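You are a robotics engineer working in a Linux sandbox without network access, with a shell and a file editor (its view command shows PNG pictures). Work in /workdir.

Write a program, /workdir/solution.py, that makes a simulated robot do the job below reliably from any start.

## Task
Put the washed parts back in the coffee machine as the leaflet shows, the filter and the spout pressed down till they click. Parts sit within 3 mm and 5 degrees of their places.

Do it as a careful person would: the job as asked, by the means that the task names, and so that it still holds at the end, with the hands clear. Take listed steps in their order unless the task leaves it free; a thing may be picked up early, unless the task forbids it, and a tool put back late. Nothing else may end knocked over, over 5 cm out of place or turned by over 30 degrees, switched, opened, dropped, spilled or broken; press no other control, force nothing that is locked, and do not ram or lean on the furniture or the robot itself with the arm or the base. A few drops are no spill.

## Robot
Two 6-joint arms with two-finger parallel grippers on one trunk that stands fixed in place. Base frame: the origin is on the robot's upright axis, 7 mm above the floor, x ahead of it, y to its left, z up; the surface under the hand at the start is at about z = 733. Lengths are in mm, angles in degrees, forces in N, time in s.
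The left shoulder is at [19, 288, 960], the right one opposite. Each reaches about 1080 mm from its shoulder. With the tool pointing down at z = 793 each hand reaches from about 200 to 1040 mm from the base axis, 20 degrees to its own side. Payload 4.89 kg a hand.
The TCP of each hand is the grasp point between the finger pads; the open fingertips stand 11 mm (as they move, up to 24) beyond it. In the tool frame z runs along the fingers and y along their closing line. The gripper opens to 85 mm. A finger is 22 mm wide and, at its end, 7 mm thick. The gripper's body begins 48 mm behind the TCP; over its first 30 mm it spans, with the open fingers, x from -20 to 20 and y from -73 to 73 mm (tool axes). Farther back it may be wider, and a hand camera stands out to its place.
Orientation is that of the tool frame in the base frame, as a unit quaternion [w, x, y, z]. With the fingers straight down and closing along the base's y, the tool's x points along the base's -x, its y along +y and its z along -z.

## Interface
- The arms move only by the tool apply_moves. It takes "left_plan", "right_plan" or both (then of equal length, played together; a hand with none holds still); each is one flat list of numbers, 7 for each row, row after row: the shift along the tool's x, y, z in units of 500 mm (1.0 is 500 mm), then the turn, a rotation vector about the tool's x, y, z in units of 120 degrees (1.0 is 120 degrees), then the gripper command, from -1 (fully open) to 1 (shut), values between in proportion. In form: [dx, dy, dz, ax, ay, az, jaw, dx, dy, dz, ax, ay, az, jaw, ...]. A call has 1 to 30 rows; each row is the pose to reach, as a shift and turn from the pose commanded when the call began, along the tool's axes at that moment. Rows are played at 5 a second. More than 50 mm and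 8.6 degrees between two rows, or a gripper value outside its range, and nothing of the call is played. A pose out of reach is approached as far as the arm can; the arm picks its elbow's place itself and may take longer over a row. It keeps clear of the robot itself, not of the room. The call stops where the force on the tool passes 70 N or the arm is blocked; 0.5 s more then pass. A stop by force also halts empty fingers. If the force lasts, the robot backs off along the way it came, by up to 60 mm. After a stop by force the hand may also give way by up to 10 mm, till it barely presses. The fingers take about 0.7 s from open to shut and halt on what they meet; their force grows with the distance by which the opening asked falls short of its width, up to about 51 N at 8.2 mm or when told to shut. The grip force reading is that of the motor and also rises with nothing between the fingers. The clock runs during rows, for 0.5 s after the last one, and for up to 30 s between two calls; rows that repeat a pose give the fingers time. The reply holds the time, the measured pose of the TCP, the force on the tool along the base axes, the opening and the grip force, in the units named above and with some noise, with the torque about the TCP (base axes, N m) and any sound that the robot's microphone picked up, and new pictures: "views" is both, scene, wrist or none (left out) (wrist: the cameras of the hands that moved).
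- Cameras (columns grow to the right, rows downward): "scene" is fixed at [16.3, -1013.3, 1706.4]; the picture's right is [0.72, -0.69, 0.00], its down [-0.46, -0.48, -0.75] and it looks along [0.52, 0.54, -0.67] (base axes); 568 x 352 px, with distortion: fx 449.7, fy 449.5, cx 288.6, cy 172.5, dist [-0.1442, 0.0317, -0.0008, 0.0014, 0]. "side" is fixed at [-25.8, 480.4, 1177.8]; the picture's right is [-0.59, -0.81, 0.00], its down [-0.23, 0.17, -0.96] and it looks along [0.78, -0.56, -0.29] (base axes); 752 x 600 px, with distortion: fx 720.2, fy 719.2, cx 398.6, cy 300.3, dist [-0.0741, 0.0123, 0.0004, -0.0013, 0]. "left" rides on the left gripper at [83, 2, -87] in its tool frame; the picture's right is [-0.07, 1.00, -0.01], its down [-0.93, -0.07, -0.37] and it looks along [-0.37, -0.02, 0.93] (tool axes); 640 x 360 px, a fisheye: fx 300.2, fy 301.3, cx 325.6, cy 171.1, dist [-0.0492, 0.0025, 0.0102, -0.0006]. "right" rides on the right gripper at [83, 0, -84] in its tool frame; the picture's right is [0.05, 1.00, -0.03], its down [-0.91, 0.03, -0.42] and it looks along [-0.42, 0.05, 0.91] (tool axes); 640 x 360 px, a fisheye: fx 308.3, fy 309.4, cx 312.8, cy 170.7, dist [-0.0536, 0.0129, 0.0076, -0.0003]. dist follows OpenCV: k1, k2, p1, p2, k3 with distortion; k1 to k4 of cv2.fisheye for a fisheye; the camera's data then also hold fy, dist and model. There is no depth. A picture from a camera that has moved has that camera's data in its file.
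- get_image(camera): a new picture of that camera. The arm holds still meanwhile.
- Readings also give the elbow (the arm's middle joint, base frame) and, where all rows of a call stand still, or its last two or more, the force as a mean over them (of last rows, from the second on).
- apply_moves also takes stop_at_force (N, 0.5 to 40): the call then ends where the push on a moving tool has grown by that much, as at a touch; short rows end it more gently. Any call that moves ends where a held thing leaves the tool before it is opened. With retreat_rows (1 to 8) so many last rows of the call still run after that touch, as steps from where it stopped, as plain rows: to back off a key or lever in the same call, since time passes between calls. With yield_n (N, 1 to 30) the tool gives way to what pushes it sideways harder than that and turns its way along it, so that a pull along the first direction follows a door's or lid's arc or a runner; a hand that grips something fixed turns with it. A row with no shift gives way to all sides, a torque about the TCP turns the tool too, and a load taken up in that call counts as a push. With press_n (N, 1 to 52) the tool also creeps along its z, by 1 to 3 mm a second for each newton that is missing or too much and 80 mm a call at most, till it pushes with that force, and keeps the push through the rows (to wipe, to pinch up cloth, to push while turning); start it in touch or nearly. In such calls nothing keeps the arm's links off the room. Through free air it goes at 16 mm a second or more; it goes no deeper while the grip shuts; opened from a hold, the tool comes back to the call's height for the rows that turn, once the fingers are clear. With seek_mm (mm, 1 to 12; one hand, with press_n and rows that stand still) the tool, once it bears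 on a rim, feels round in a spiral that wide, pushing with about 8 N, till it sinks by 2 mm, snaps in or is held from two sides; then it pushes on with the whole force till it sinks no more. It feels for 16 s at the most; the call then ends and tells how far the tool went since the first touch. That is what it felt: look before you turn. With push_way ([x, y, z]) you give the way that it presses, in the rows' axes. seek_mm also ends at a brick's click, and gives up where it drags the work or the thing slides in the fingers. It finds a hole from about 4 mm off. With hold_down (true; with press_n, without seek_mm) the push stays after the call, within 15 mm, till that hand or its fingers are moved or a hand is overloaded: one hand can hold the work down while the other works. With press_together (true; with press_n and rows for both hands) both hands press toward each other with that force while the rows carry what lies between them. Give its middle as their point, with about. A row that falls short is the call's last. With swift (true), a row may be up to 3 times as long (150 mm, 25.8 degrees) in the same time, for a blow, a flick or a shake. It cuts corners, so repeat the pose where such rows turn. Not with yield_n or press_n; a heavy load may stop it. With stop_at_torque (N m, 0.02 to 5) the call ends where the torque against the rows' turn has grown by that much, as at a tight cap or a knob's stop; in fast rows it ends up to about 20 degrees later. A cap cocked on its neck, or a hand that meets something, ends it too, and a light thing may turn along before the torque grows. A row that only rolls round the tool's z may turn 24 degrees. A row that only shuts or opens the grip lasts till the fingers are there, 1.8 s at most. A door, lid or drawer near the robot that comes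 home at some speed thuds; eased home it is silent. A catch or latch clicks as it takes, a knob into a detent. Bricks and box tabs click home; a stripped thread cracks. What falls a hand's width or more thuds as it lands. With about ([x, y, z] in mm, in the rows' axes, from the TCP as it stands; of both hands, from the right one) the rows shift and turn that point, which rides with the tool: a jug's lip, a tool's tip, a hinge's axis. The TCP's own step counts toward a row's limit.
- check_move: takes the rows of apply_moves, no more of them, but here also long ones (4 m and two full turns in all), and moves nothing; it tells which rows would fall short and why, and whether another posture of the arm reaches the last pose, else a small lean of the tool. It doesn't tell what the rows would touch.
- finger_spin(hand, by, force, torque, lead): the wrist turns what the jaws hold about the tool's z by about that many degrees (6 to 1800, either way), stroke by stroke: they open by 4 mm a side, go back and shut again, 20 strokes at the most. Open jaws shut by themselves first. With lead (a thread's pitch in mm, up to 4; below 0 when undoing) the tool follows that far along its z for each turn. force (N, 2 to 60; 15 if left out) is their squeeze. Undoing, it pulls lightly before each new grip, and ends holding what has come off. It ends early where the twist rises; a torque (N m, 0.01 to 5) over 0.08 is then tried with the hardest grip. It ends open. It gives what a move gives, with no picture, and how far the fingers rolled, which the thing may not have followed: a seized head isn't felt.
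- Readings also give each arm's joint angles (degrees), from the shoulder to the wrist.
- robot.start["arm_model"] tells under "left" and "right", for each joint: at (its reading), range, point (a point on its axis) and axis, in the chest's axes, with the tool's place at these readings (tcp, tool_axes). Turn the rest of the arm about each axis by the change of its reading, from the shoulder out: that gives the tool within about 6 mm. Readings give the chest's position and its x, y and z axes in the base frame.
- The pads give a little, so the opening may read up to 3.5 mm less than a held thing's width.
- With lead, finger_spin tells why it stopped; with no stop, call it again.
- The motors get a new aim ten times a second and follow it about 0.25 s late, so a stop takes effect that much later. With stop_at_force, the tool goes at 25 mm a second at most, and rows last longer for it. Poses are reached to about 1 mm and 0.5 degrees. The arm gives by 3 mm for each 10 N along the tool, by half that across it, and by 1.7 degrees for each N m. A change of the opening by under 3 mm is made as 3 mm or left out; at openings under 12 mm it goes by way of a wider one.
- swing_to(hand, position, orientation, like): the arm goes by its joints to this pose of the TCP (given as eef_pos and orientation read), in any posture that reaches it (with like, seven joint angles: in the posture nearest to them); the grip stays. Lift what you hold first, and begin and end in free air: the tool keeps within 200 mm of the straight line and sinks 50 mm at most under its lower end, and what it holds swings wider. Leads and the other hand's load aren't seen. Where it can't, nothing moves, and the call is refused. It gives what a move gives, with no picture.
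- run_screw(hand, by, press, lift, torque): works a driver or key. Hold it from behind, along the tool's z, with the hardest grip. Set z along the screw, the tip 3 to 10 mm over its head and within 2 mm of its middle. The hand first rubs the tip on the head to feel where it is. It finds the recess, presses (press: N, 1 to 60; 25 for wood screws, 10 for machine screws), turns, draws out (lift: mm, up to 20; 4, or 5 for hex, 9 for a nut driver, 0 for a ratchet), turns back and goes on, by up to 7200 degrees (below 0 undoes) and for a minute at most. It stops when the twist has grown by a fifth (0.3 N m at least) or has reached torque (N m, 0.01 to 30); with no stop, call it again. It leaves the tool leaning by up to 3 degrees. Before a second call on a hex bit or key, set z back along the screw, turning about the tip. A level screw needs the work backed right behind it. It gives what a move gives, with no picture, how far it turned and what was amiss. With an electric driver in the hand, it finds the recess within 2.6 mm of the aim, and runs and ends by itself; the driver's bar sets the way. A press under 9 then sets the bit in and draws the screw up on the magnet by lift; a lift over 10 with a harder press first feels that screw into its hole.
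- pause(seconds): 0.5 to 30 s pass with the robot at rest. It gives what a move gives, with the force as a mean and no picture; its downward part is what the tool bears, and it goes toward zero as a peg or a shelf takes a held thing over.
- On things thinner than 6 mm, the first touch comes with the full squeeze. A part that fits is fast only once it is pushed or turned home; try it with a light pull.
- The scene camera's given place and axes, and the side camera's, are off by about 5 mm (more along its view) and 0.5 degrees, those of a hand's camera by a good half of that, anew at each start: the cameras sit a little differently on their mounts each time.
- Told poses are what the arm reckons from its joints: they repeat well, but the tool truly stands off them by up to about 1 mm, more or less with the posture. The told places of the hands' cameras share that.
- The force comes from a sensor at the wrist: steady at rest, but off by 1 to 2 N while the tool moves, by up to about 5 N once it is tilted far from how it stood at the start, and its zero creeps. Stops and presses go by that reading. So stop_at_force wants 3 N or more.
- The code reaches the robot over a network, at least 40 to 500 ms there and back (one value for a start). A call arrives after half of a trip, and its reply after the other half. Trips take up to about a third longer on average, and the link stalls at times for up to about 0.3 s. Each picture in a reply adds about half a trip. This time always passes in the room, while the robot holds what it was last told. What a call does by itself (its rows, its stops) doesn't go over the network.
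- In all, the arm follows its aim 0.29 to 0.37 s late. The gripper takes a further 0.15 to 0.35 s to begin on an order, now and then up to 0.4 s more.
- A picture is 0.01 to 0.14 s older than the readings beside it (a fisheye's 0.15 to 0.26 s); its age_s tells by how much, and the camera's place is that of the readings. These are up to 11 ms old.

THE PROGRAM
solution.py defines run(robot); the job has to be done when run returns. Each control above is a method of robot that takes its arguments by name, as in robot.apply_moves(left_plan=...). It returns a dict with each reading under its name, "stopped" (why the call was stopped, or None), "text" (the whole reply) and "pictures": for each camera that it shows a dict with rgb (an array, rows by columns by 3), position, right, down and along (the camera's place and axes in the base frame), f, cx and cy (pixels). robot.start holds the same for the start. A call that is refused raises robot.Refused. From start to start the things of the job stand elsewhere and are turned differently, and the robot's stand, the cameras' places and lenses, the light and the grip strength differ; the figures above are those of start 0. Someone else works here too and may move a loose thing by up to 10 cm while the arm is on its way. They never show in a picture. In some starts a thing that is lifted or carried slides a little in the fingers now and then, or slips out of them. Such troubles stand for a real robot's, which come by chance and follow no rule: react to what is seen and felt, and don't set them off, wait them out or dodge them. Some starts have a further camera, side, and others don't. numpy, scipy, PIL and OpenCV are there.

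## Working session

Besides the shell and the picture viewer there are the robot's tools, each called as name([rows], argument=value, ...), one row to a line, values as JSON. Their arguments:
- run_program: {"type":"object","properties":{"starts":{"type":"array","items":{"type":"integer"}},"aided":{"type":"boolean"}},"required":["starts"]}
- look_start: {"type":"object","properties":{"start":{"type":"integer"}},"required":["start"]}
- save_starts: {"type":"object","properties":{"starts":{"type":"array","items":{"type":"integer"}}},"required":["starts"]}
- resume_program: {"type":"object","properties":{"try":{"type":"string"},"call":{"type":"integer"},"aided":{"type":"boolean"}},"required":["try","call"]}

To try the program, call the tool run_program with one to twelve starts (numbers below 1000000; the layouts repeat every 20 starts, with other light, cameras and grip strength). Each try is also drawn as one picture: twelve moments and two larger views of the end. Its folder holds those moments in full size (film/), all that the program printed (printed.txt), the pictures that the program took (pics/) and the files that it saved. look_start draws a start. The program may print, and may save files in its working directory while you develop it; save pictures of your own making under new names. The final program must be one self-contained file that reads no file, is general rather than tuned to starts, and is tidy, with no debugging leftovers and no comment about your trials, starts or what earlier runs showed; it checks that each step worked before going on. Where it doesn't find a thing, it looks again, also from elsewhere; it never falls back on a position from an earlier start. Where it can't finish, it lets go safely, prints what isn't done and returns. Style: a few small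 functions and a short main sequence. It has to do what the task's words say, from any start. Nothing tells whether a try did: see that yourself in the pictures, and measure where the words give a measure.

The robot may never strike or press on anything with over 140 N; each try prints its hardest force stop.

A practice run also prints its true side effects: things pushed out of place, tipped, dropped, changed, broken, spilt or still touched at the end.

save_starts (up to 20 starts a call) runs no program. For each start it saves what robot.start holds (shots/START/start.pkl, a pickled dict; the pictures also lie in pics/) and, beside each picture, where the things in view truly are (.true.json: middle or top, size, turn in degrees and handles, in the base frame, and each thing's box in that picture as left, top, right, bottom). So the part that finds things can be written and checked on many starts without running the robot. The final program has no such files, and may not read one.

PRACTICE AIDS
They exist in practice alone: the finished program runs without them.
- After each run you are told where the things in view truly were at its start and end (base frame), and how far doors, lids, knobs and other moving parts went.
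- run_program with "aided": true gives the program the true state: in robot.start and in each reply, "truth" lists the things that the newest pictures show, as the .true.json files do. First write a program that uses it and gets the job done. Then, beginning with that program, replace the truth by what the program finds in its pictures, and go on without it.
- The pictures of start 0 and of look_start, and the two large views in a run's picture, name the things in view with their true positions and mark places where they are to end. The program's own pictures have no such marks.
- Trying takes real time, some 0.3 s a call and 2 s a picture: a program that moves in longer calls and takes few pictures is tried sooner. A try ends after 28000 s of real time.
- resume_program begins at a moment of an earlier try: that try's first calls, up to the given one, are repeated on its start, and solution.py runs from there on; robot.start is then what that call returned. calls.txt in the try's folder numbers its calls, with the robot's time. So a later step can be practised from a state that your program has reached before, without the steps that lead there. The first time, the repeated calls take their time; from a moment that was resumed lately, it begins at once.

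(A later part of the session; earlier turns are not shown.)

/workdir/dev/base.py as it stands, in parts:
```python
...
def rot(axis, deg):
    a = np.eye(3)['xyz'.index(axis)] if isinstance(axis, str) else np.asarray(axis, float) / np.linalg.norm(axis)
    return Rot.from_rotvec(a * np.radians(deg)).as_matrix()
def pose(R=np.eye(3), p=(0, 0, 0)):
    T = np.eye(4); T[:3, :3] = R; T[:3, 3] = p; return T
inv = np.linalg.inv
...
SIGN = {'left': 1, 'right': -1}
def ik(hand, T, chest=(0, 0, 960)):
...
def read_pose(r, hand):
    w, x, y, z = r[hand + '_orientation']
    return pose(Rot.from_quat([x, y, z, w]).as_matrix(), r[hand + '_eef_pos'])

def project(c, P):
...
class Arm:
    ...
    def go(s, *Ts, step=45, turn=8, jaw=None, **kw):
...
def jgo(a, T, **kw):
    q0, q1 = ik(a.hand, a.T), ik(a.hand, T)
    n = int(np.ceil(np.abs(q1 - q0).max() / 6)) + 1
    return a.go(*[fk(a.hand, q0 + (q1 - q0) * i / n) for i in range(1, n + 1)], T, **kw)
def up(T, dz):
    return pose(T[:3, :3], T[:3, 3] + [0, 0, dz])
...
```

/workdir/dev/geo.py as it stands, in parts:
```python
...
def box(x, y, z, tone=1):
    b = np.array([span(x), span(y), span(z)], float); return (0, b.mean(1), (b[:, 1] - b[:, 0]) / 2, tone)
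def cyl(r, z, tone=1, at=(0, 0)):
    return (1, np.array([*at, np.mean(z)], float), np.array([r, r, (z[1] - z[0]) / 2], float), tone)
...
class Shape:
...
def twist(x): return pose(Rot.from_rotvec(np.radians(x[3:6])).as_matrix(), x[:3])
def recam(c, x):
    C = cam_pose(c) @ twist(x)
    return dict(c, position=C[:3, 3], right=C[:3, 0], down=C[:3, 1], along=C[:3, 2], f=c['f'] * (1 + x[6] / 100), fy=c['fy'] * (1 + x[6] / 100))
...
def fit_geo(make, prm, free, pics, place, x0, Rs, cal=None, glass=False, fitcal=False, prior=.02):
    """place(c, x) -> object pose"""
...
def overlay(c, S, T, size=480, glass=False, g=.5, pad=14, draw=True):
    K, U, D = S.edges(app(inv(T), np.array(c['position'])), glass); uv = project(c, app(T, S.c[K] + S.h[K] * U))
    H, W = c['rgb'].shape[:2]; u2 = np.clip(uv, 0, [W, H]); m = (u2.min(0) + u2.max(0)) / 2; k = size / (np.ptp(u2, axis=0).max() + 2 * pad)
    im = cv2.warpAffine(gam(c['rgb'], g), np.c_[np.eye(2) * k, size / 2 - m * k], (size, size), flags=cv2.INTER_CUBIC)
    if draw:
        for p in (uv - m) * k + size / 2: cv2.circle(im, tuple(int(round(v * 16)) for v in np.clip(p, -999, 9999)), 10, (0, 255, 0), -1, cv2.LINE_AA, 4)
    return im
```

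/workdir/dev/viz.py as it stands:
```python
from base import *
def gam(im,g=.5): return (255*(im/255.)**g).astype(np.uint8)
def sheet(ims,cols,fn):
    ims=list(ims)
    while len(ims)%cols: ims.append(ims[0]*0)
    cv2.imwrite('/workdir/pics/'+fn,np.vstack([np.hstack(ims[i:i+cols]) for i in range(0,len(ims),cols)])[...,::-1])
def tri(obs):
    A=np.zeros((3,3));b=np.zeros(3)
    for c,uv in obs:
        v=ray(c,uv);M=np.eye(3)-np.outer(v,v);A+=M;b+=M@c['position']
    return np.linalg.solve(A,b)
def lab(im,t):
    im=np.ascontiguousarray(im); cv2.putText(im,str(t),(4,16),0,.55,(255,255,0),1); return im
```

View /workdir/pics/a.png

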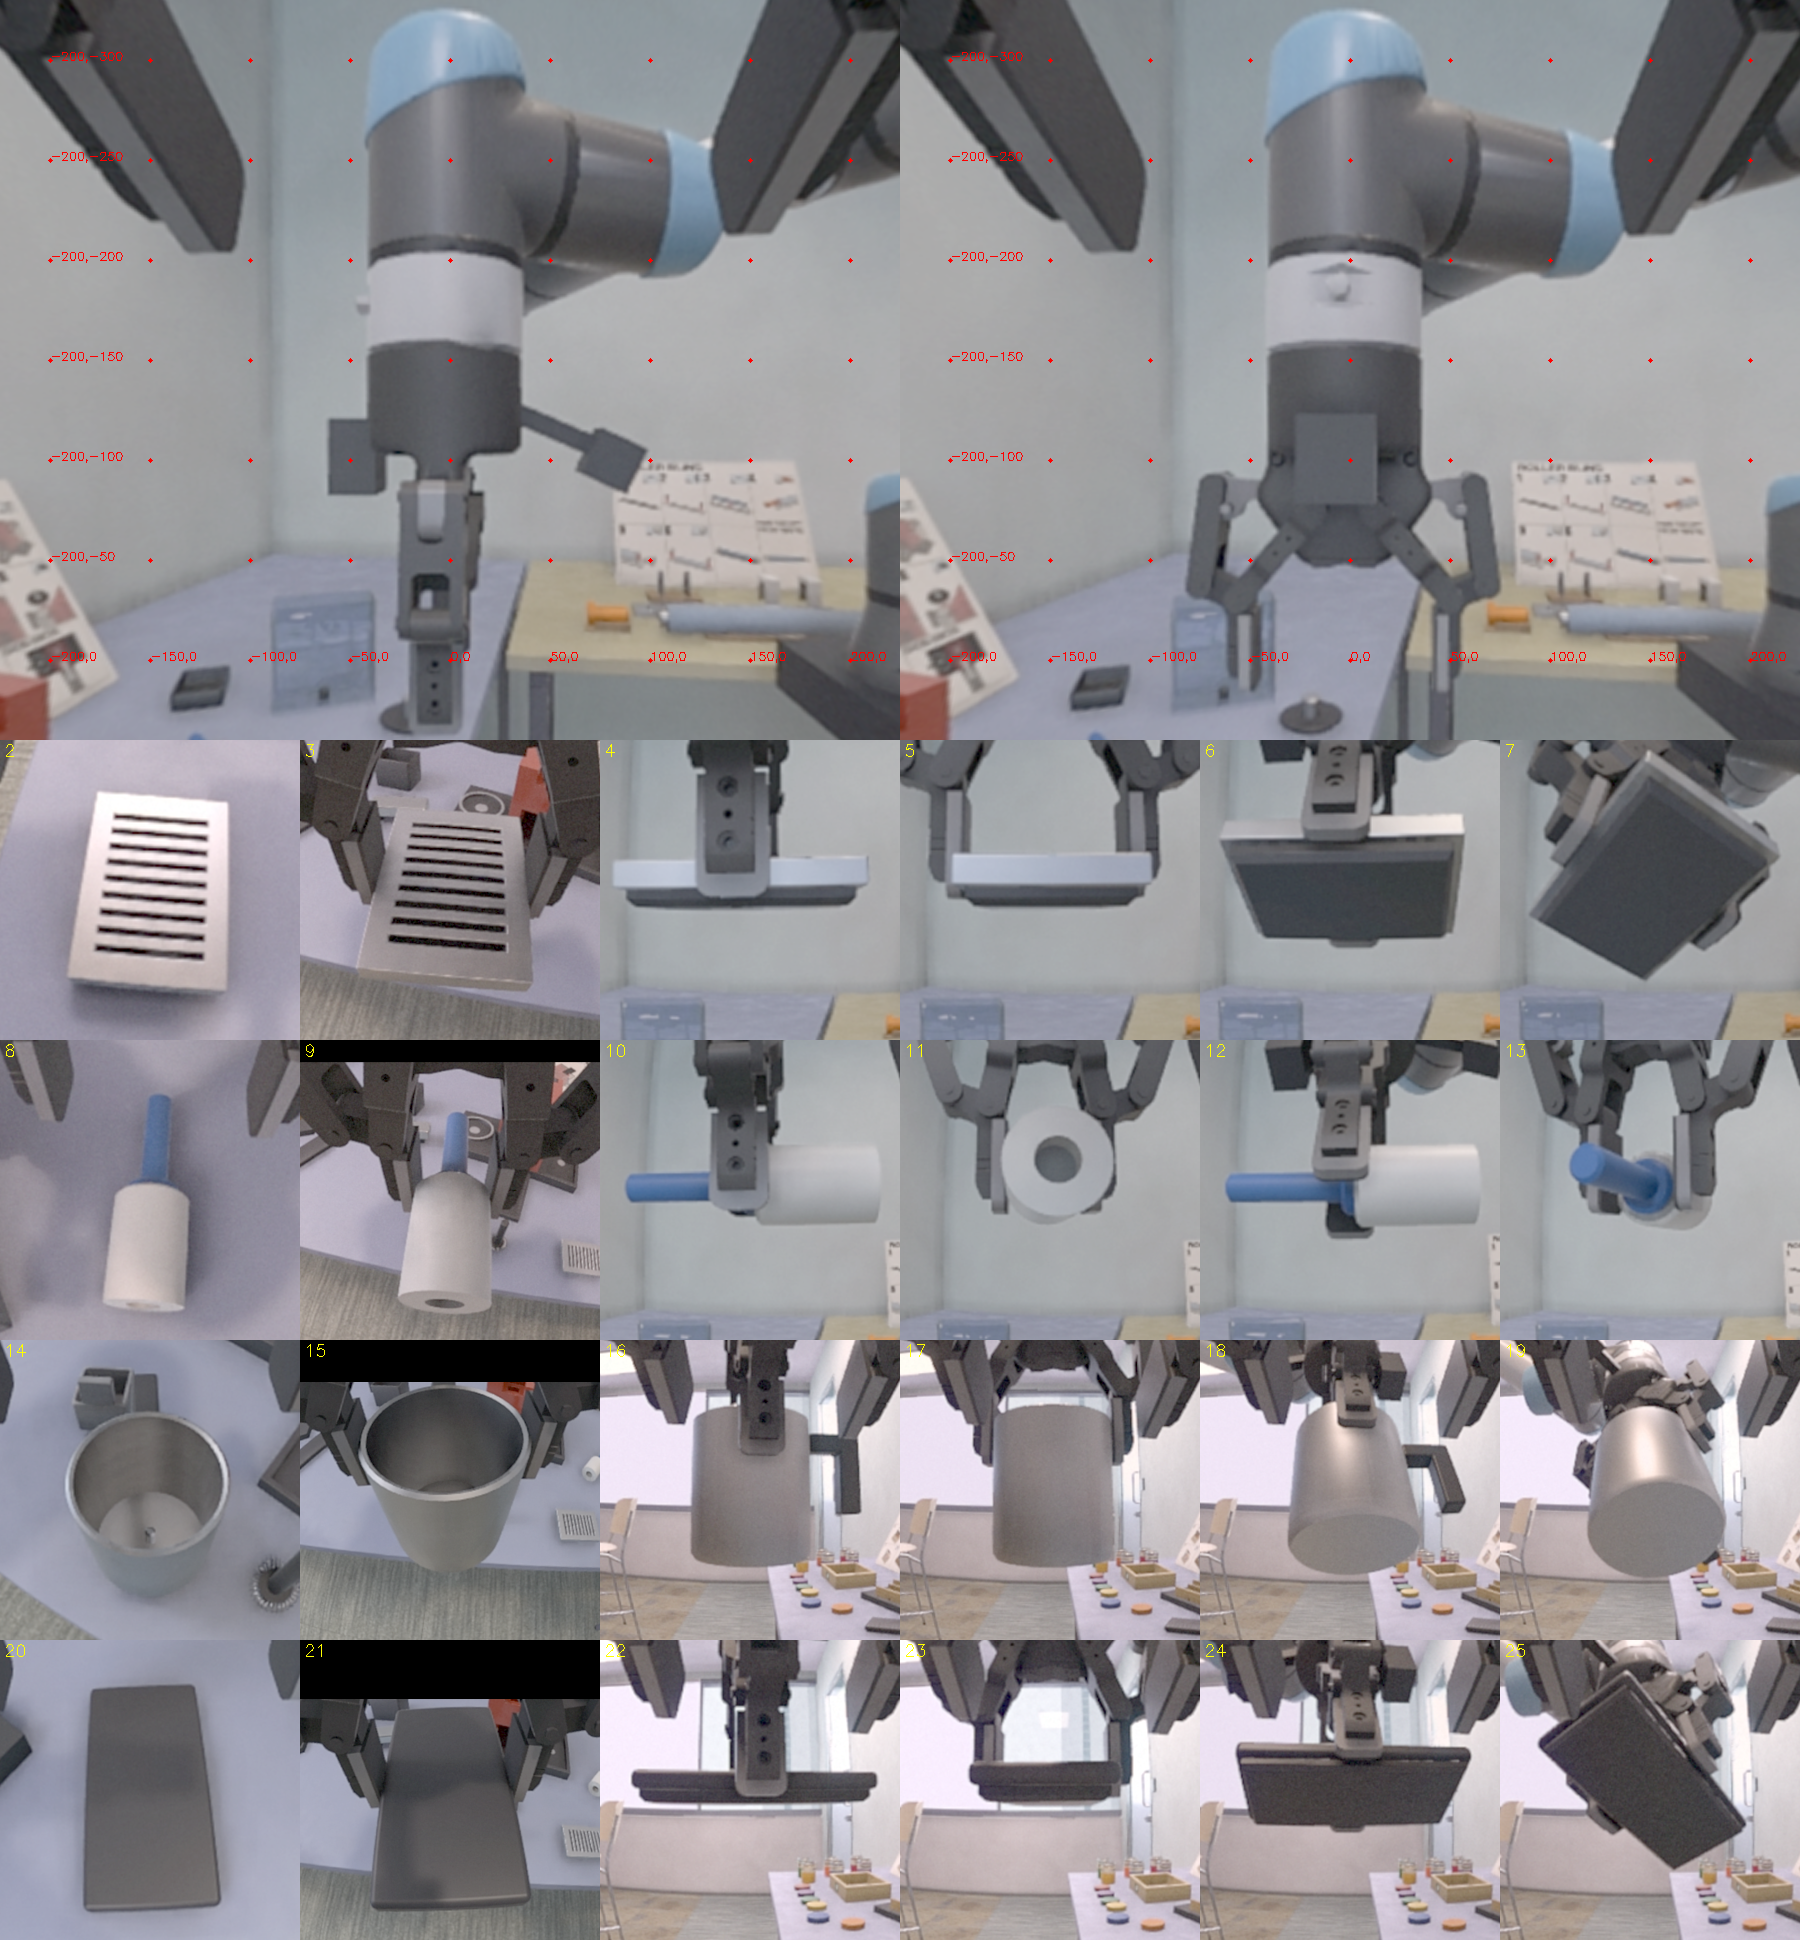

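```bash
cd /workdir/dev && cat > fp.py <<'E'
from geo import *
import io,contextlib
A=pickle.load(open('../runs/007_start0/pics.pkl','rb')); B=pickle.load(open('../runs/008_start1/pics.pkl','rb')); cal0=pickle.load(open('cal0.pkl','rb')); z={h:np.zeros(7) for h in SIGN}
I=np.eye(4)
specs={
'whisk':(A[0:6],cal0,I,lambda r,H,dr,dh,cr,c0,c1,hr:[cyl(cr,(c0,c1),2),cyl(dr,(0,dh)),cyl(r,(dh,H)),cyl(hr,(0,10),0)],dict(r=6,H=66,dr=11,dh=9,cr=16,c0=2,c1=7,hr=3)),
'flid':(A[6:12],cal0,I,lambda R,z0,z1,lr,kr,H:[cyl(lr,(0,z0)),cyl(R,(z0,z1)),cyl(kr,(z1,H),2)],dict(R=36,z0=6,z1=11,lr=31,kr=11,H=30)),
'filter':(B[8:14],z,pose(rot('y',90),[-54,0,17]),lambda R,z0,cr,z1,r,H,hr:[cyl(R,(0,z0)),cyl(cr,(z0,z1),2),cyl(r,(z1,H),2),cyl(hr,(0,14),0)],dict(R=17,z0=50,cr=11,z1=55,r=6,H=108,hr=7)),
'tank':(A[30:36],cal0,I,lambda w,l,H,pr,z0,z1:[box(w,l,(0,H)),cyl(pr,(z0,z1),2)],dict(w=29,l=59,H=125,pr=6.5,z0=3,z1=17)),
'spout':(A[42:48],cal0,I,lambda w,l,z0,H,pw,p0,p1,nr,ny:[box(w,l,(z0,H)),box(pw,(p0,p1),(0,z0),2),cyl(nr,(0,z0),2,(0,ny))],dict(w=18,l=50.5,z0=20,H=42,pw=10,p0=24,p1=40,nr=7,ny=-36)),
'tray':(A[48:54],cal0,I,lambda w,l,H,wi,li,zf:[box(w,l,(0,H)),box(wi,li,(zf,H),0)],dict(w=29,l=41,H=22,wi=26,li=38,zf=3)),
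'holder':(A[54:60],cal0,I,lambda w,z0,wi,tw,t0,t1,H:[box(w,w,(0,z0)),box(wi,wi,(3,z0),0),box(tw,(t0,t1),(z0,H))],dict(w=19,z0=30,wi=16,tw=12,t0=13,t1=19,H=52)),
'bin':(A[60:66],cal0,pose(p=[0,10.5,0]),lambda w,l,H,wi,li,hw,hy,h0,h1:[box(w,l,(0,H)),box(wi,li,(3,H),0),box(hw,(hy,-l),(h0,h1))],dict(w=27.5,l=40,H=68,wi=25,li=37.5,hw=5,hy=-61,h0=28,h1=64)),
'grid':(B[2:8],z,I,lambda w,l,z0,H,wi,li,sw,sp,st:[box(wi,li,(0,z0),2),box(w,l,(z0,H))]+[box(sw,(sp*i-st,sp*i+st),(H-1,H),2) for i in range(-4,5)],dict(w=29,l=41,z0=7,H=15,wi=25,li=37,sw=20,sp=7.5,st=1.5)),
'tlid':(B[20:26],z,I,lambda w,l,z0,H,wi,li:[box(wi,li,(0,z0)),box(w,l,(z0,H))],dict(w=29,l=59,z0=8,H=15,wi=25,li=55)),
'jug':(B[14:20],z,I,lambda R,H,ri,zf,hw,x0,x1,z0,z1,z2,pr,ph:[cyl(R,(0,H)),cyl(ri,(zf,H),0),box((x0,-R),hw,(z1,z2),2),box((x0,x1),hw,(z0,z1),2),cyl(pr,(zf,ph),2)],dict(R=35,H=80,ri=32,zf=3,hw=6,x0=-68,x1=-56,z0=22,z1=58,z2=68,pr=2.5,ph=12)),
}
ims=[]
for n,(pics,cal,X,make,p) in specs.items():
    pp=[]
    with contextlib.redirect_stdout(io.StringIO()):
      for c in pics:
        T=((c['tool'] if c['held']==c['hand'] else c['other']) if c['held'] else up(c['tool'],-70))@c['G']@X
        pp.append(dict(c,T=T))
      for it in range(3):
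        for c in pp:
            T0=c['T']; k=np.array([1,1,1,.1,.1,.1]); xx,_,_=fit_geo(make,p,[],[c],lambda c,y:T0@twist(y*k),np.zeros(6),[3,2] if it else [12,10,8,6,4,3] if cal is z else [6,4,3],cal,glass=n=='tank',prior=.3); c['T']=T0@twist(xx*k)
        _,p,_=fit_geo(make,p,list(p),pp,lambda c,y:c['T'],np.zeros(0),[5,4,3,2] if it==0 else [3,2],cal,glass=n=='tank')
    print(n,{k:round(float(v),1) for k,v in p.items()})
    S=Shape(*make(**p)); ims+=[overlay(recam(c,cal[c['hand']]),S,c['T'],320,n=='tank',pad=5)[::-1,::-1] for c in (pp[0],pp[2 if n!='holder' else 3])]
sheet(ims,6,'a.png')
E
python3 fp.py
```

```text
whisk {'r': 5.9, 'H': 66.0, 'dr': 10.9, 'dh': 8.3, 'cr': 16.0, 'c0': 2.2, 'c1': 6.7, 'hr': 3.4}
flid {'R': 36.0, 'z0': 5.6, 'z1': 10.0, 'lr': 30.7, 'kr': 11.2, 'H': 29.8}
filter {'R': 17.1, 'z0': 49.2, 'cr': 12.1, 'z1': 54.3, 'r': 6.4, 'H': 107.7, 'hr': 7.2}
tank {'w': 29.0, 'l': 58.9, 'H': 125.1, 'pr': 6.8, 'z0': 3.2, 'z1': 14.8}
spout {'w': 18.0, 'l': 50.3, 'z0': 20.1, 'H': 41.7, 'pw': 9.9, 'p0': 24.4, 'p1': 39.8, 'nr': 7.1, 'ny': -36.7}
tray {'w': 28.9, 'l': 41.0, 'H': 21.8, 'wi': 26.1, 'li': 38.8, 'zf': 2.4}
holder {'w': 18.9, 'z0': 30.1, 'wi': 16.6, 'tw': 11.0, 't0': 13.3, 't1': 18.8, 'H': 52.1}
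bin {'w': 27.5, 'l': 39.8, 'H': 68.2, 'wi': 24.9, 'li': 38.0, 'hw': 5.2, 'hy': -60.8, 'h0': 27.6, 'h1': 66.0}
grid {'w': 29.1, 'l': 40.9, 'z0': 6.9, 'H': 15.0, 'wi': 25.1, 'li': 37.0, 'sw': 20.2, 'sp': 7.5, 'st': 1.5}
tlid {'w': 28.9, 'l': 58.8, 'z0': 6.9, 'H': 15.0, 'wi': 25.2, 'li': 55.2}
jug {'R': 35.1, 'H': 80.0, 'ri': 31.9, 'zf': 3.8, 'hw': 6.9, 'x0': -67.8, 'x1': -55.4, 'z0': 23.8, 'z1': 60.0, 'z2': 72.9, 'pr': 0.1, 'ph': 14.5}
```

View /workdir/pics/a.png

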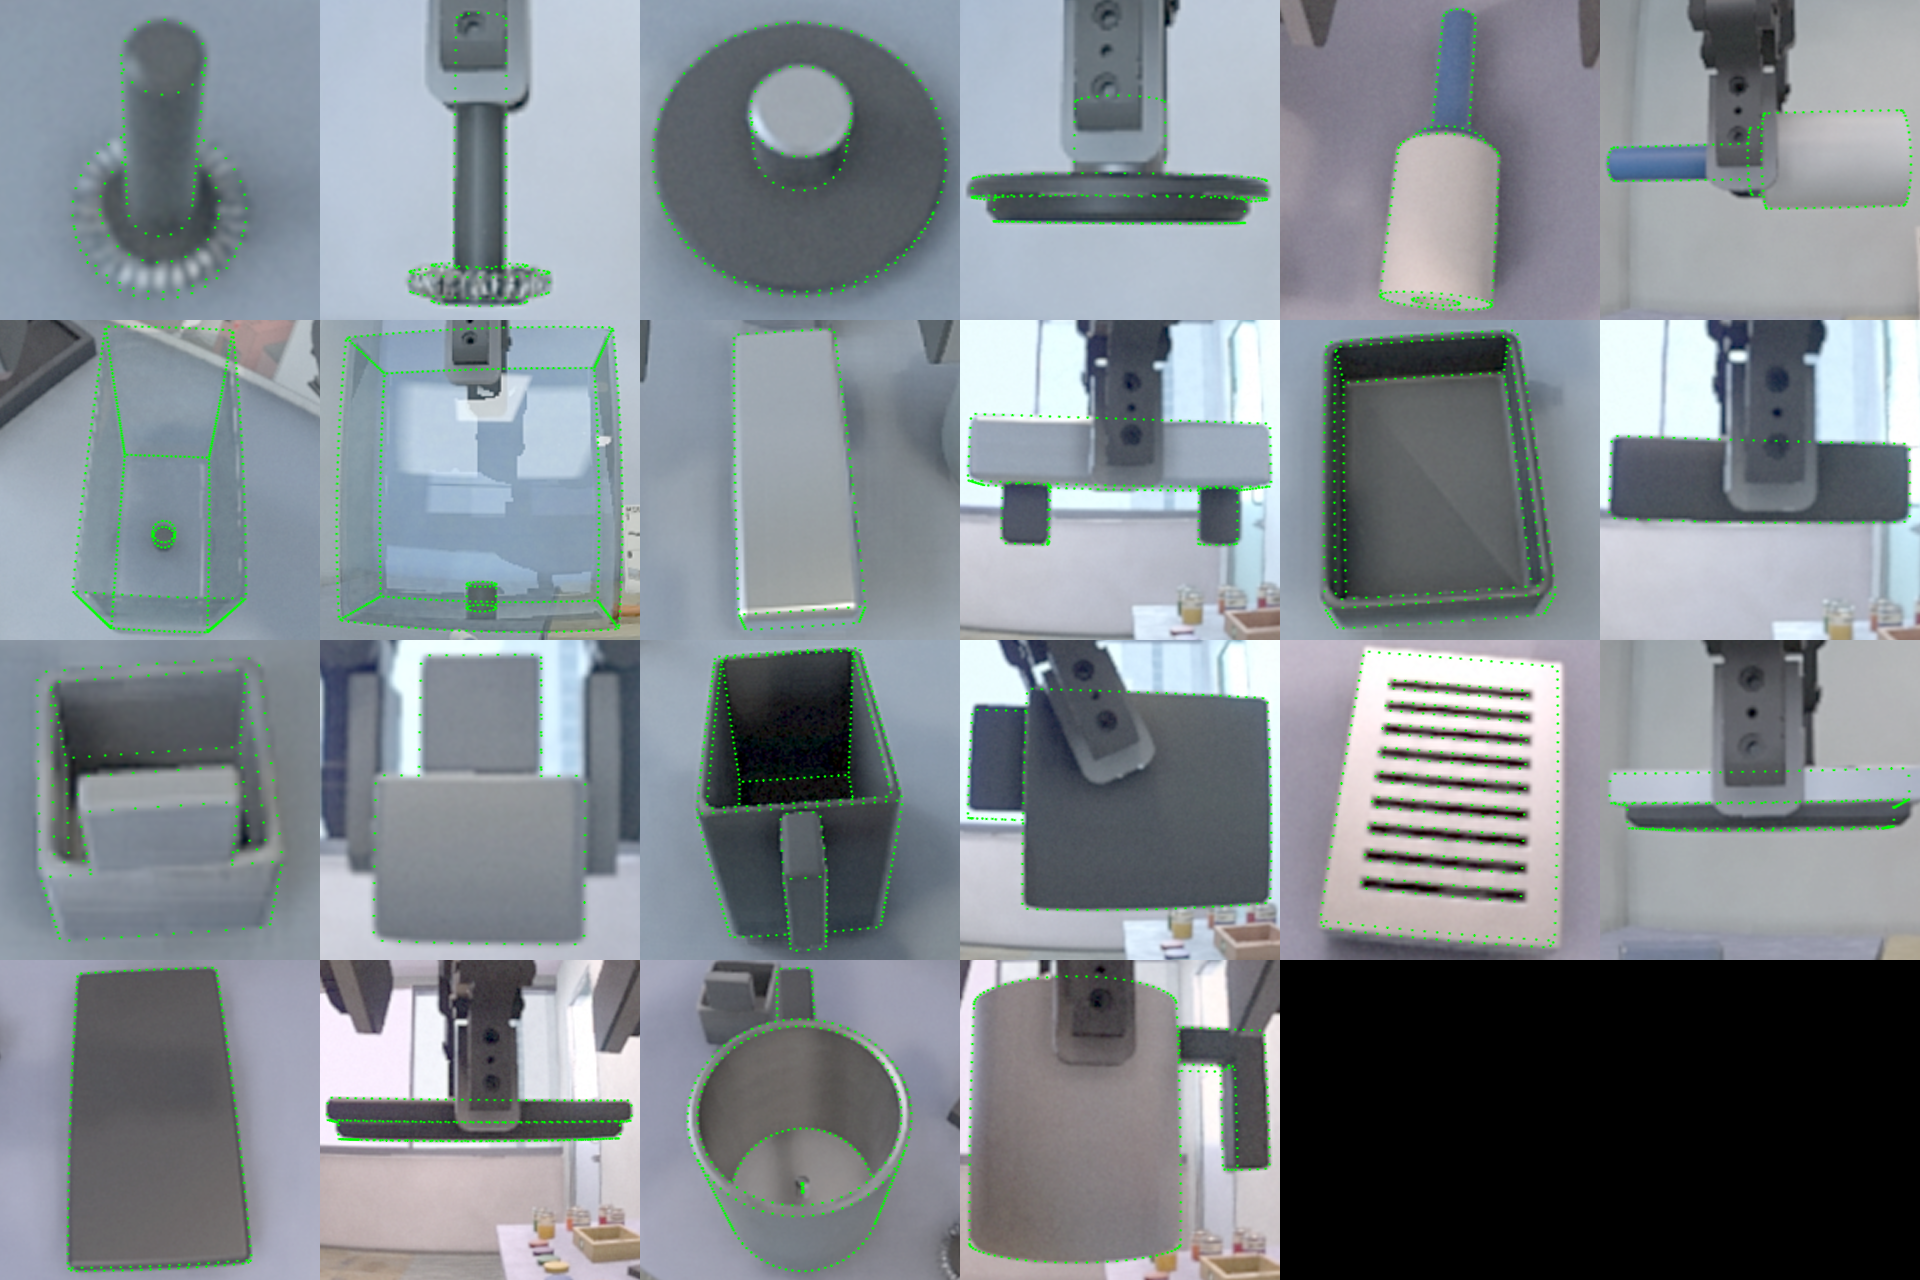

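```bash
mkdir -p /workdir/src && cd /workdir/src && cat > a_geometry.py <<'E'
"""Reassemble the coffee machine: find each part by its edges, plan a grasp, seat it by feel, check it by eye.

Lengths are in mm and angles in degrees; a pose is a 4 x 4 matrix, and most functions take stacks of them.
"""
from dataclasses import dataclass
from functools import lru_cache
from itertools import product

import cv2
import numpy as np
from numpy.linalg import inv, norm
from scipy import ndimage
from scipy.spatial.transform import Rotation

X, Y, Z = np.eye(3)
SIDE = {'left': 1, 'right': -1}
OTHER = {'left': 'right', 'right': 'left'}


class Trouble(Exception):
    """A step did not work as planned."""


# ---------------------------------------------------------------- geometry

def turn(axis, degrees):
    vectors = np.radians(degrees)[..., None] * np.asarray(axis, float)
    pose = np.tile(np.eye(4), vectors.shape[:-1] + (1, 1))
    pose[..., :3, :3] = Rotation.from_rotvec(vectors.reshape(-1, 3)).as_matrix().reshape(vectors.shape + (3,))
    return pose


def shift(vector):
    pose = np.tile(np.eye(4), np.shape(vector)[:-1] + (1, 1))
    pose[..., :3, 3] = vector
    return pose


def twist(x):
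    """The pose given by three shifts and a rotation vector."""
    return shift(x[..., :3]) @ turn(x[..., 3:], 1)


def untwist(pose):
    return np.r_[pose[:3, 3], Rotation.from_matrix(pose[:3, :3]).as_rotvec(degrees=True)]


def carry(pose, points):
    return points @ np.swapaxes(pose[..., :3, :3], -1, -2) + pose[..., None, :3, 3]


def unit(vector):
    return vector / (norm(vector, axis=-1, keepdims=True) + 1e-12)


AIR, DARK, LIGHT, COLOUR, GLASS = range(5)


def box(x, y, z, tone):
    """A block; a single number stands for that much to either side."""
    ends = np.array([(-v, v) if np.isscalar(v) else v for v in (x, y, z)], float)
    return False, ends.mean(1), np.ptp(ends, axis=1) / 2, tone


def disc(radius, z, tone, x=0, y=0):
    """An upright cylinder."""
    return True, *box((x - radius, x + radius), (y - radius, y + radius), z, tone)[1:]


def spaced(half):
    count = int(half / 1.5)
    return ((np.arange(count) + .5) / max(count, 1) * 2 - 1)[:, None] * half


class Shape:
    """Blocks and cylinders, each laid over those before it; those of AIR are hollows."""

    def __init__(self, *pieces):
        self.pieces = pieces
        self.round, self.middle, self.half, self.tone = map(np.array, zip(*pieces))
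        self.low, self.high = (self.middle - self.half).min(0), (self.middle + self.half).max(0)
        self.centre, self.radius = (self.low + self.high) / 2, norm(self.high - self.low) / 2
        lines = []
        for is_round, middle, half, _ in pieces:
            if is_round:
                ring = turn(Z, spaced(np.pi * half[0])[:, 0] * 57.3 / half[0])
                lines += [(middle + (ring[:, :3, 0] + end * Z) * half, ring[:, :3, 1]) for end in (-1, 1)]
            else:
                lines += [(middle + np.roll([0, i, j], a) * half + spaced(half[a]) * np.eye(3)[a], np.eye(3)[a])
                          for a, i, j in product(range(3), (-1, 1), (-1, 1))]
        points, along = np.hstack([np.broadcast_arrays(*line) for line in lines])
        across = np.where(abs(along[:, 2:]) > .5, X, Z)
        a, b, c, d = (self.tone_at(points + .05 * (i * across + j * np.cross(along, across)))
                      for i, j in ((1, 1), (1, -1), (-1, -1), (-1, 1)))
        crease = ~((a == b) & (c == d) | (a == d) & (b == c))
        self.points, self.along = points[crease], along[crease]

    def piece_distances(self, points):
        for is_round, middle, half, tone in self.pieces:
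            x, y, z = (abs(points[..., i] - middle[i]) for i in range(3))
            out = (np.hypot(x, y) - half[0], z - half[2]) if is_round else (x - half[0], y - half[1], z - half[2])
            yield np.sqrt(sum(np.maximum(v, 0) ** 2 for v in out)) + np.minimum(np.maximum.reduce(out), 0), tone

    def tone_at(self, points):
        tones = np.zeros(len(points), int)
        for distance, tone in self.piece_distances(points):
            tones[distance < 0] = tone
        return tones

    def distance(self, points):
        result = np.inf
        for distance, tone in self.piece_distances(points):
            result = np.minimum(result, distance) if tone else np.maximum(result, -distance)
        return result

    def cast(self, eye, rays):
        """Where each ray first meets something opaque, in ray lengths, and the tone there."""
        start, step = (eye - self.middle) / self.half, rays[:, None] / self.half + 1e-12
        near, far = -start / step - abs(1 / step), -start / step + abs(1 / step)
        square = (step[..., :2] ** 2).sum(-1)
        closest = -(step * start)[..., :2].sum(-1) / square
        chord = np.sqrt(np.maximum(closest ** 2 - ((start[:, :2] ** 2).sum(-1) - 1) / square, 0))
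        enter = np.where(self.round, np.maximum(closest - chord, near[..., 2]), near.max(-1))
        leave = np.where(self.round, np.minimum(closest + chord, far[..., 2]), far.min(-1))
        depth = np.where(self.tone == AIR, leave, enter) + 1e-6
        tones = np.zeros(depth.shape, int)
        for k, tone in enumerate(self.tone):
            tones[(depth > enter[:, k, None]) & (depth < leave[:, k, None]) & (depth > 0)] = tone % GLASS
        depth[tones == AIR] = np.inf
        return depth.min(1), tones[np.arange(len(rays)), depth.argmin(1)]

    def edges(self, eye):
        """Points on the creases and outlines that show from eye, and their directions."""
        lines = [(self.points, self.along)]
        for is_round, middle, half, tone in self.pieces:
            toward = (eye - middle) * [1, 1, 0]
            if is_round and tone and norm(toward) > half[0]:
                angle = np.degrees(np.arccos(half[0] / norm(toward)))
                lines += [(middle + carry(turn(Z, a), unit(toward) * half) + spaced(half[2]) * Z, Z)
                          for a in (-angle, angle)]
        points, along = np.hstack([np.broadcast_arrays(*line) for line in lines])
        shown = (1 - self.cast(eye, points - eye)[0]) * norm(points - eye, axis=1) < .7
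        return points[shown], along[shown]


E
cat > c_kinematics.py <<'E'
# ---------------------------------------------------------------- the robot's body

SHOULDER = np.array([60, 420, 960])
UPPER_ARM, FOREARM, WRIST_SIDE, WRIST_AHEAD, HAND_LENGTH = 425, 392, 134, 100, 242
JOINT_RANGE = np.array([(-120, 120), (-60, 108), (9, 155), (-60, 265), (14, 166), (-171, 171)])
POINTING_DOWN = np.diag([-1., 1, -1, 1])


def mirrored(hand, pose):
    mirror = np.diag([1, SIDE[hand], 1, 1])
    return mirror @ pose @ mirror


def arm_frames(hand, joints):
    """The poses of shoulder, elbow, the wrist's three corners and the tool."""
    q = np.moveaxis(joints, -1, 0)
    frames = [shift(SHOULDER) @ turn(Z, -q[0])]
    for link in (turn(Y, q[1]) @ shift(UPPER_ARM * Z), turn(Y, q[2]) @ shift(FOREARM * Z),
                 turn(Y, -q[3]) @ shift(-WRIST_SIDE * Y), shift(WRIST_AHEAD * X),
                 turn(X, q[4] - 90) @ turn(Z, q[5]) @ shift(-HAND_LENGTH * Z) @ POINTING_DOWN):
        frames.append(frames[-1] @ link)
    return mirrored(hand, np.array(frames))


def joint_angles(hand, tool):
    """The joint angles that reach a tool pose; nan where none do."""
    pose = mirrored(hand, tool @ POINTING_DOWN)
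    x, y, z = np.moveaxis(pose[..., :3, 3] + HAND_LENGTH * pose[..., :3, 2] - SHOULDER, -1, 0)
    with np.errstate(invalid='ignore'):
        bearing = np.arctan2(y, x) + np.arcsin(WRIST_SIDE / np.hypot(x, y))
        wrist = turn(Z, -np.degrees(np.nan_to_num(bearing))) @ pose
        pitch = np.arctan2(wrist[..., 0, 2], wrist[..., 2, 2])
        out = np.sqrt(x * x + y * y - WRIST_SIDE ** 2) - WRIST_AHEAD * np.cos(pitch)
        up = z + WRIST_AHEAD * np.sin(pitch)
        elbow = np.arccos((out ** 2 + up ** 2 - UPPER_ARM ** 2 - FOREARM ** 2) / (2 * UPPER_ARM * FOREARM))
        lift = np.arctan2(out, up) - np.arctan2(FOREARM * np.sin(elbow), UPPER_ARM + FOREARM * np.cos(elbow))
        return np.degrees(np.stack([-bearing, lift, elbow, lift + elbow - pitch, np.arccos(wrist[..., 1, 2]),
                                    np.arctan2(wrist[..., 1, 0], wrist[..., 1, 1])], -1))


def joint_margin(joints):
    return np.nan_to_num(np.minimum(joints - JOINT_RANGE[:, 0], JOINT_RANGE[:, 1] - joints).min(-1), nan=-1)


def fingertip(opening):
    """How far the fingertips stand beyond the TCP."""
    return np.sqrt(57.5 ** 2 - (opening / 2 - 5.7) ** 2) - 33


@lru_cache
def finger_shape(opening):
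    """What the fingers hide in a picture."""
    half, tip = opening / 2, fingertip(opening)
    blocks = (12.5, -.5, 14, -38, 1.5), (21, -1, 19, -70, -35), (16, 0, 33, -70, -37)
    return Shape(box(22, 75, (-110, -46), DARK), disc(42, (-330, -100), DARK),
                 *(box(x, (side * (half + inner), side * (half + outer)), (tip + back, tip + front), DARK)
                   for side in (-1, 1) for x, inner, outer, back, front in blocks))


@lru_cache
def hand_balls(opening):
    """Balls (x, y, z, radius) that fill the hand."""
    half, tip = opening / 2, fingertip(opening)
    finger = [(x, half + 3, tip - 3, 3.2) for x in (-8.5, 0, 8.5)]
    finger += [(x, half + 6, tip - z, 6) for x in (-5, 5) for z in (9, 18, 27, 36)]
    finger += [(x, half + 9, tip - 46, 10) for x in (-10, 10)] + [(x, half / 2 + 11, -50, 11) for x in (-10, 10)]
    finger += [(0, half + 20, tip - 51, 14), (0, half / 2 + 37, -55, 15), (0, 57, -78, 17), (0, 14, -67, 21),
               (0, 30, -88, 22), (-44, 8, -96, 18), (-44, 8, -110, 18), (16, 16, -118, 22), (-16, 16, -118, 22)]
    body = [(0, 0, -z, 42) for z in range(140, 300, 30)] + [(80, 0, -100, 28), (52, 0, -118, 14)]
    return np.vstack([finger, np.multiply(finger, [1, -1, 1, 1]), body])


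def arm_balls(hand, joints, balls):
    """Middles and radii of balls that fill the arm, and of the given ones that ride with the tool."""
    frames = arm_frames(hand, joints)
    corners = frames[..., None, :3, 3]
    middles, radii = [carry(frames[-1], balls[:, :3])], [balls[:, 3]]
    for k, (first, count, radius) in enumerate(((.4, 4, 75), (.15, 8, 48), (.4, 3, 46), (.3, 2, 42))):
        middles.append(corners[k] + np.linspace(first, 1, count)[:, None] * (corners[k + 1] - corners[k]))
        radii.append(np.full(count, radius))
    return np.concatenate(middles, -2), np.concatenate(radii)


E
cat > ../dev/e5.py <<'E'
import sys,pickle; sys.path.insert(0,'/workdir/dev')
import base as B
def aim(hand, mount, eye, target, roll):
    eyes = eye + np.arange(0, 400, 25)[:, None] * unit((SHOULDER * [1, SIDE[hand], 1] - eye) * [1, 1, 0])
    along = unit(target - eyes); right = unit(np.cross(along, X + .01))
    cams = shift(eyes); cams[:, :3, :3] = np.stack([right, np.cross(along, right), along], -1)
    tools = cams[:, None] @ turn(Z, np.arange(0, 360, 10)) @ inv(mount)
    q = joint_angles(hand, tools)
    cost = np.where(joint_margin(q) > 5, np.arange(len(eyes))[:, None] * 15 + abs(q[..., 5] - roll), np.inf)
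    return tools[np.unravel_index(cost.argmin(), cost.shape)]
def run(robot):
    A = {h: B.Arm(robot, h) for h in SIDE}; pics = []; th = {t['name']: t for t in robot.start['truth']}
    def shot(h, T):
        B.jgo(A[h], T); r = A[h].go(T, views='wrist')
        pics.append(dict(r['pictures'][h], hand=h, tool=B.read_pose(r, h), other=B.read_pose(r, OTHER[h])))
        th.update({t['name']: t for t in r['truth']})
        e = norm((pics[-1]['tool'] - T)[:3, 3])
        if e > 2: print('short', len(pics), e)
    park = {h: aim(h, A[h].cam, np.array([380, 400 * s, 1200]), np.array([820, -120 + 100 * s, 760]), 0) for h, s in SIDE.items()}
    for h in SIDE: shot(h, park[h])
    sc = robot.get_image(camera='scene')['pictures']['scene']
    G = np.stack(np.meshgrid(np.arange(400, 1200, 5), np.arange(-900, 700, 5), [850], indexing='ij'), -1)[:, :, 0]
    tot = 0
    for c in pics + [sc]:
        im = c['rgb'].astype(np.float32) + 4; red = (im[..., 0] > 1.7 * im[..., 1]).astype(np.float32); uv = B.project(c, G).astype(np.float32)
        tot = tot + cv2.remap(red, uv[..., 0], uv[..., 1], cv2.INTER_LINEAR)
    m = G.reshape(-1, 3)[ndimage.gaussian_filter(tot ** 2, 7).argmax()]; print(m)
    F = turn(Z, np.degrees(np.arctan2(m[1], m[0])))[:3, :3]
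    for h, s in SIDE.items():
        for eye, tg, roll in (((560, 420, 1150), (760, 380, 740), 0), ((540, 150, 1150), (740, 110, 740), 30), ((640, 130, 1050), (860, 20, 790), 30), ((780, 130, 1090), (780, 110, 740), 100), ((900, 220, 1090), (860, 130, 740), 165), ((880, 450, 1090), (850, 380, 740), 140), ((700, 330, 1120), (900, 280, 740), 10)):
            shot(h, aim(h, A[h].cam, F @ (np.array(eye) * [1, s, 1]), F @ (np.array(tg) * [1, s, 1]), roll))
        B.jgo(A[h], park[h])
    pickle.dump(dict(pics=pics, scene=sc, truth=th, red=m), open('survey.pkl', 'wb'))
E
cat a_geometry.py c_kinematics.py ../dev/e5.py > ../solution.py
cat > b_parts.py <<'E'
# ---------------------------------------------------------------- the machine and its parts

SHAPES = dict(
    machine=Shape(
        box((-145.8, 130.8), (0, 134.8), (0, 20.5), DARK), box(45, (0, 134.8), (20.5, 161.2), COLOUR),
        box(36, (-113.4, 0), (0, 10), DARK), box(30.3, (-108.4, -24.2), (3.8, 10), AIR),
        box((64.6, 124), (8.1, 127.7), (9.3, 20.5), AIR), disc(8, (8.3, 9.3), LIGHT, 94.2, 68),
        box(28.4, (0, 80.5), (20.5, 92.2), AIR), box(18.7, (0, 39.9), (139.7, 161.2), AIR),
        box(10.3, (11.5, 28.3), (119, 139.7), AIR), box(19.5, (65.5, 104.5), (132.4, 161.2), AIR),
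        disc(39.6, (20.5, 28.9), LIGHT, -103, 68), disc(35.6, (20.5, 28.9), AIR, -103, 68),
        disc(11, (19.5, 20.5), LIGHT, -103, 68), box(35, (110.4, 130.3), (160.2, 161.2), DARK)),
    bin=Shape(box(27.5, 40, (0, 68), DARK), box(25, 37.7, (3, 68), AIR), box(5.1, (-61, -40), (29, 65), DARK)),
    tray=Shape(box(29, 41, (0, 22), DARK), box(26.2, 38.4, (2.5, 22), AIR)),
    grid=Shape(box(25.2, 37.2, (0, 7), DARK), box(29, 41, (7, 15), LIGHT),
               *(box(20, (y - 1.5, y + 1.5), (14, 15), DARK) for y in np.linspace(-30, 30, 9))),
    tank=Shape(box(29, 59, (0, 125), GLASS), box(26.4, 56.4, (3, 125), AIR), disc(6.8, (3, 15), DARK)),
    filter=Shape(disc(17, (0, 49.5), LIGHT), disc(12, (49.5, 54.5), COLOUR), disc(6.4, (54.5, 108), COLOUR),
                 disc(7.2, (0, 14), AIR)),
    tank_lid=Shape(box(25.3, 55.3, (0, 7), DARK), box(29, 59, (7, 15), DARK)),
    jug=Shape(disc(35, (0, 80), LIGHT), disc(32, (3.5, 80), AIR), box((-68, -35), 6.8, (60, 72.5), DARK),
              box((-68, -55.6), 6.8, (24, 60), DARK)),
    whisk=Shape(disc(16, (2.2, 6.7), LIGHT), disc(11, (0, 8.3), DARK), disc(6, (8.3, 66), DARK)),
    frother_lid=Shape(disc(31, (0, 5.7), DARK), disc(36, (5.7, 10), DARK), disc(11, (10, 30), LIGHT)),
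    holder=Shape(box(19, 19, (0, 30), LIGHT), box(16.6, 16.6, (3, 30), AIR), box(11, (13.2, 19), (30, 52), LIGHT)),
    spout=Shape(box(18, 50.4, (20, 42), LIGHT), box(10, (24.2, 40), (0, 20), DARK), disc(7, (0, 20), DARK, 0, -36.7)))


E
cd ../dev; python3 - <<'E'
import runpy,pickle,numpy as np,base as B
g=runpy.run_path('../solution.py'); st=pickle.load(open('/workdir/shots/0/start.pkl','rb'))
for h in B.SIGN:
    T=B.read_pose(st,h)@g['twist'](np.array([3,4,5,20,30,40.])); q=g['joint_angles'](h,T); print(q,B.ik(h,T),abs(g['arm_frames'](h,q)[-1]-T).max())
st['truth']=[]
class R:
    start=st
    def apply_moves(s,**k): return st
    get_image=apply_moves
import os; os.chdir('/tmp'); g['print']=lambda *a:0
import io,contextlib
with contextlib.redirect_stdout(io.StringIO()): g['run'](R())
E
```

```text
[ 10.91556179  25.39497295  70.72574328  63.21336812  76.4413218
 -34.44444215] [ 10.91556179  25.39497295   0.          70.72574328  63.21336812
  76.4413218  -34.44444215] 5.684341886080802e-14
[-0.37810886 29.51062158 53.23965642 48.19393279 97.695125   43.35721673] [-0.37810886 29.51062158  0.         53.23965642 48.19393279 97.695125
 43.35721673] 2.2737367544323206e-13
```

run_program(starts=[0,6], aided=true)

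```text
start 0: the program ran to its end; ended at 78 s after 35 calls; force stops 0; side effects: none; picture: runs/009_start0/film.png
truly, at the start (base frame, mm): capsule bin middle [942.0, 127.0, 767.0], turned -46.0 degrees; drip tray middle [763.0, 252.0, 744.0], turned -70.0 degrees; cup grid middle [817.0, -532.0, 741.0], turned 84.0 degrees; water tank middle [828.0, -393.0, 796.0], turned -56.0 degrees; tank lid middle [657.0, -397.0, 741.0], turned 66.0 degrees; milk frother jug middle [684.0, 35.0, 773.0], turned -7.0 degrees; frother whisk middle [612.0, -113.0, 766.0], turned -9.0 degrees; frother lid middle [704.0, -281.0, 748.0], turned 121.0 degrees; capsule holder middle [824.0, 107.0, 759.0], turned 56.0 degrees; water filter middle [631.0, -544.0, 750.0], turned 121.0 degrees; coffee spout middle [727.0, 128.0, 754.0], turned 82.0 degrees
truly, at the end (base frame, mm): capsule bin middle [942.0, 127.0, 767.0], turned -46.0 degrees; drip tray middle [763.0, 252.0, 744.0], turned -70.0 degrees; cup grid middle [817.0, -532.0, 741.0], turned 84.0 degrees; water tank middle [828.0, -393.0, 796.0], turned -56.0 degrees; tank lid middle [657.0, -397.0, 741.0], turned 66.0 degrees; milk frother jug middle [684.0, 35.0, 773.0], turned -7.0 degrees; frother whisk middle [612.0, -113.0, 766.0], turned -9.0 degrees; frother lid middle [704.0, -281.0, 748.0], turned 121.0 degrees; capsule holder middle [824.0, 107.0, 759.0], turned 56.0 degrees; water filter middle [631.0, -544.0, 750.0], turned 121.0 degrees; coffee spout middle [727.0, 128.0, 754.0], turned 82.0 degrees
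[ 875 -110  850]

start 6: the program ran to its end; ended at 80 s after 35 calls; force stops 0; side effects: none; picture: runs/009_start6/film.png
truly, at the start (base frame, mm): capsule bin middle [963.0, -194.0, 769.0], turned 61.0 degrees; drip tray middle [473.0, -842.0, 746.0], turned 153.0 degrees; cup grid middle [539.0, -579.0, 743.0], turned -158.0 degrees; water tank middle [527.0, -457.0, 798.0], turned -32.0 degrees; tank lid middle [623.0, -694.0, 743.0], turned 153.0 degrees; milk frother jug middle [879.0, -35.0, 775.0], turned -22.0 degrees; frother whisk middle [843.0, -188.0, 768.0], turned -1.0 degrees; frother lid middle [668.0, -248.0, 750.0], turned 141.0 degrees; capsule holder middle [645.0, -342.0, 761.0], turned 151.0 degrees; water filter middle [379.0, -698.0, 752.0], turned -167.0 degrees; coffee spout middle [922.0, -360.0, 756.0], turned -177.0 degrees; coffee machine middle [718.0, -498.0, 816.0], turned -86.0 degrees
truly, at the end (base frame, mm): capsule bin middle [963.0, -194.0, 769.0], turned 61.0 degrees; drip tray middle [473.0, -842.0, 746.0], turned 153.0 degrees; cup grid middle [539.0, -579.0, 743.0], turned -158.0 degrees; water tank middle [527.0, -457.0, 798.0], turned -32.0 degrees; tank lid middle [623.0, -694.0, 743.0], turned 153.0 degrees; milk frother jug middle [879.0, -35.0, 775.0], turned -22.0 degrees; frother whisk middle [843.0, -188.0, 768.0], turned -1.0 degrees; frother lid middle [668.0, -248.0, 750.0], turned 141.0 degrees; capsule holder middle [645.0, -342.0, 761.0], turned 151.0 degrees; water filter middle [379.0, -698.0, 752.0], turned -167.0 degrees; coffee spout middle [922.0, -360.0, 756.0], turned -177.0 degrees
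[ 775 -510  850]
```

```bash
cd /workdir/dev && python3 -c "
from viz import *
p=pickle.load(open('../runs/009_start6/survey.pkl','rb'))['pics']
sheet([lab(cv2.resize(c['rgb'],(480,270),interpolation=cv2.INTER_AREA),i) for i,c in enumerate(p)],4,'a.png')"
```

```text
(no output)
```

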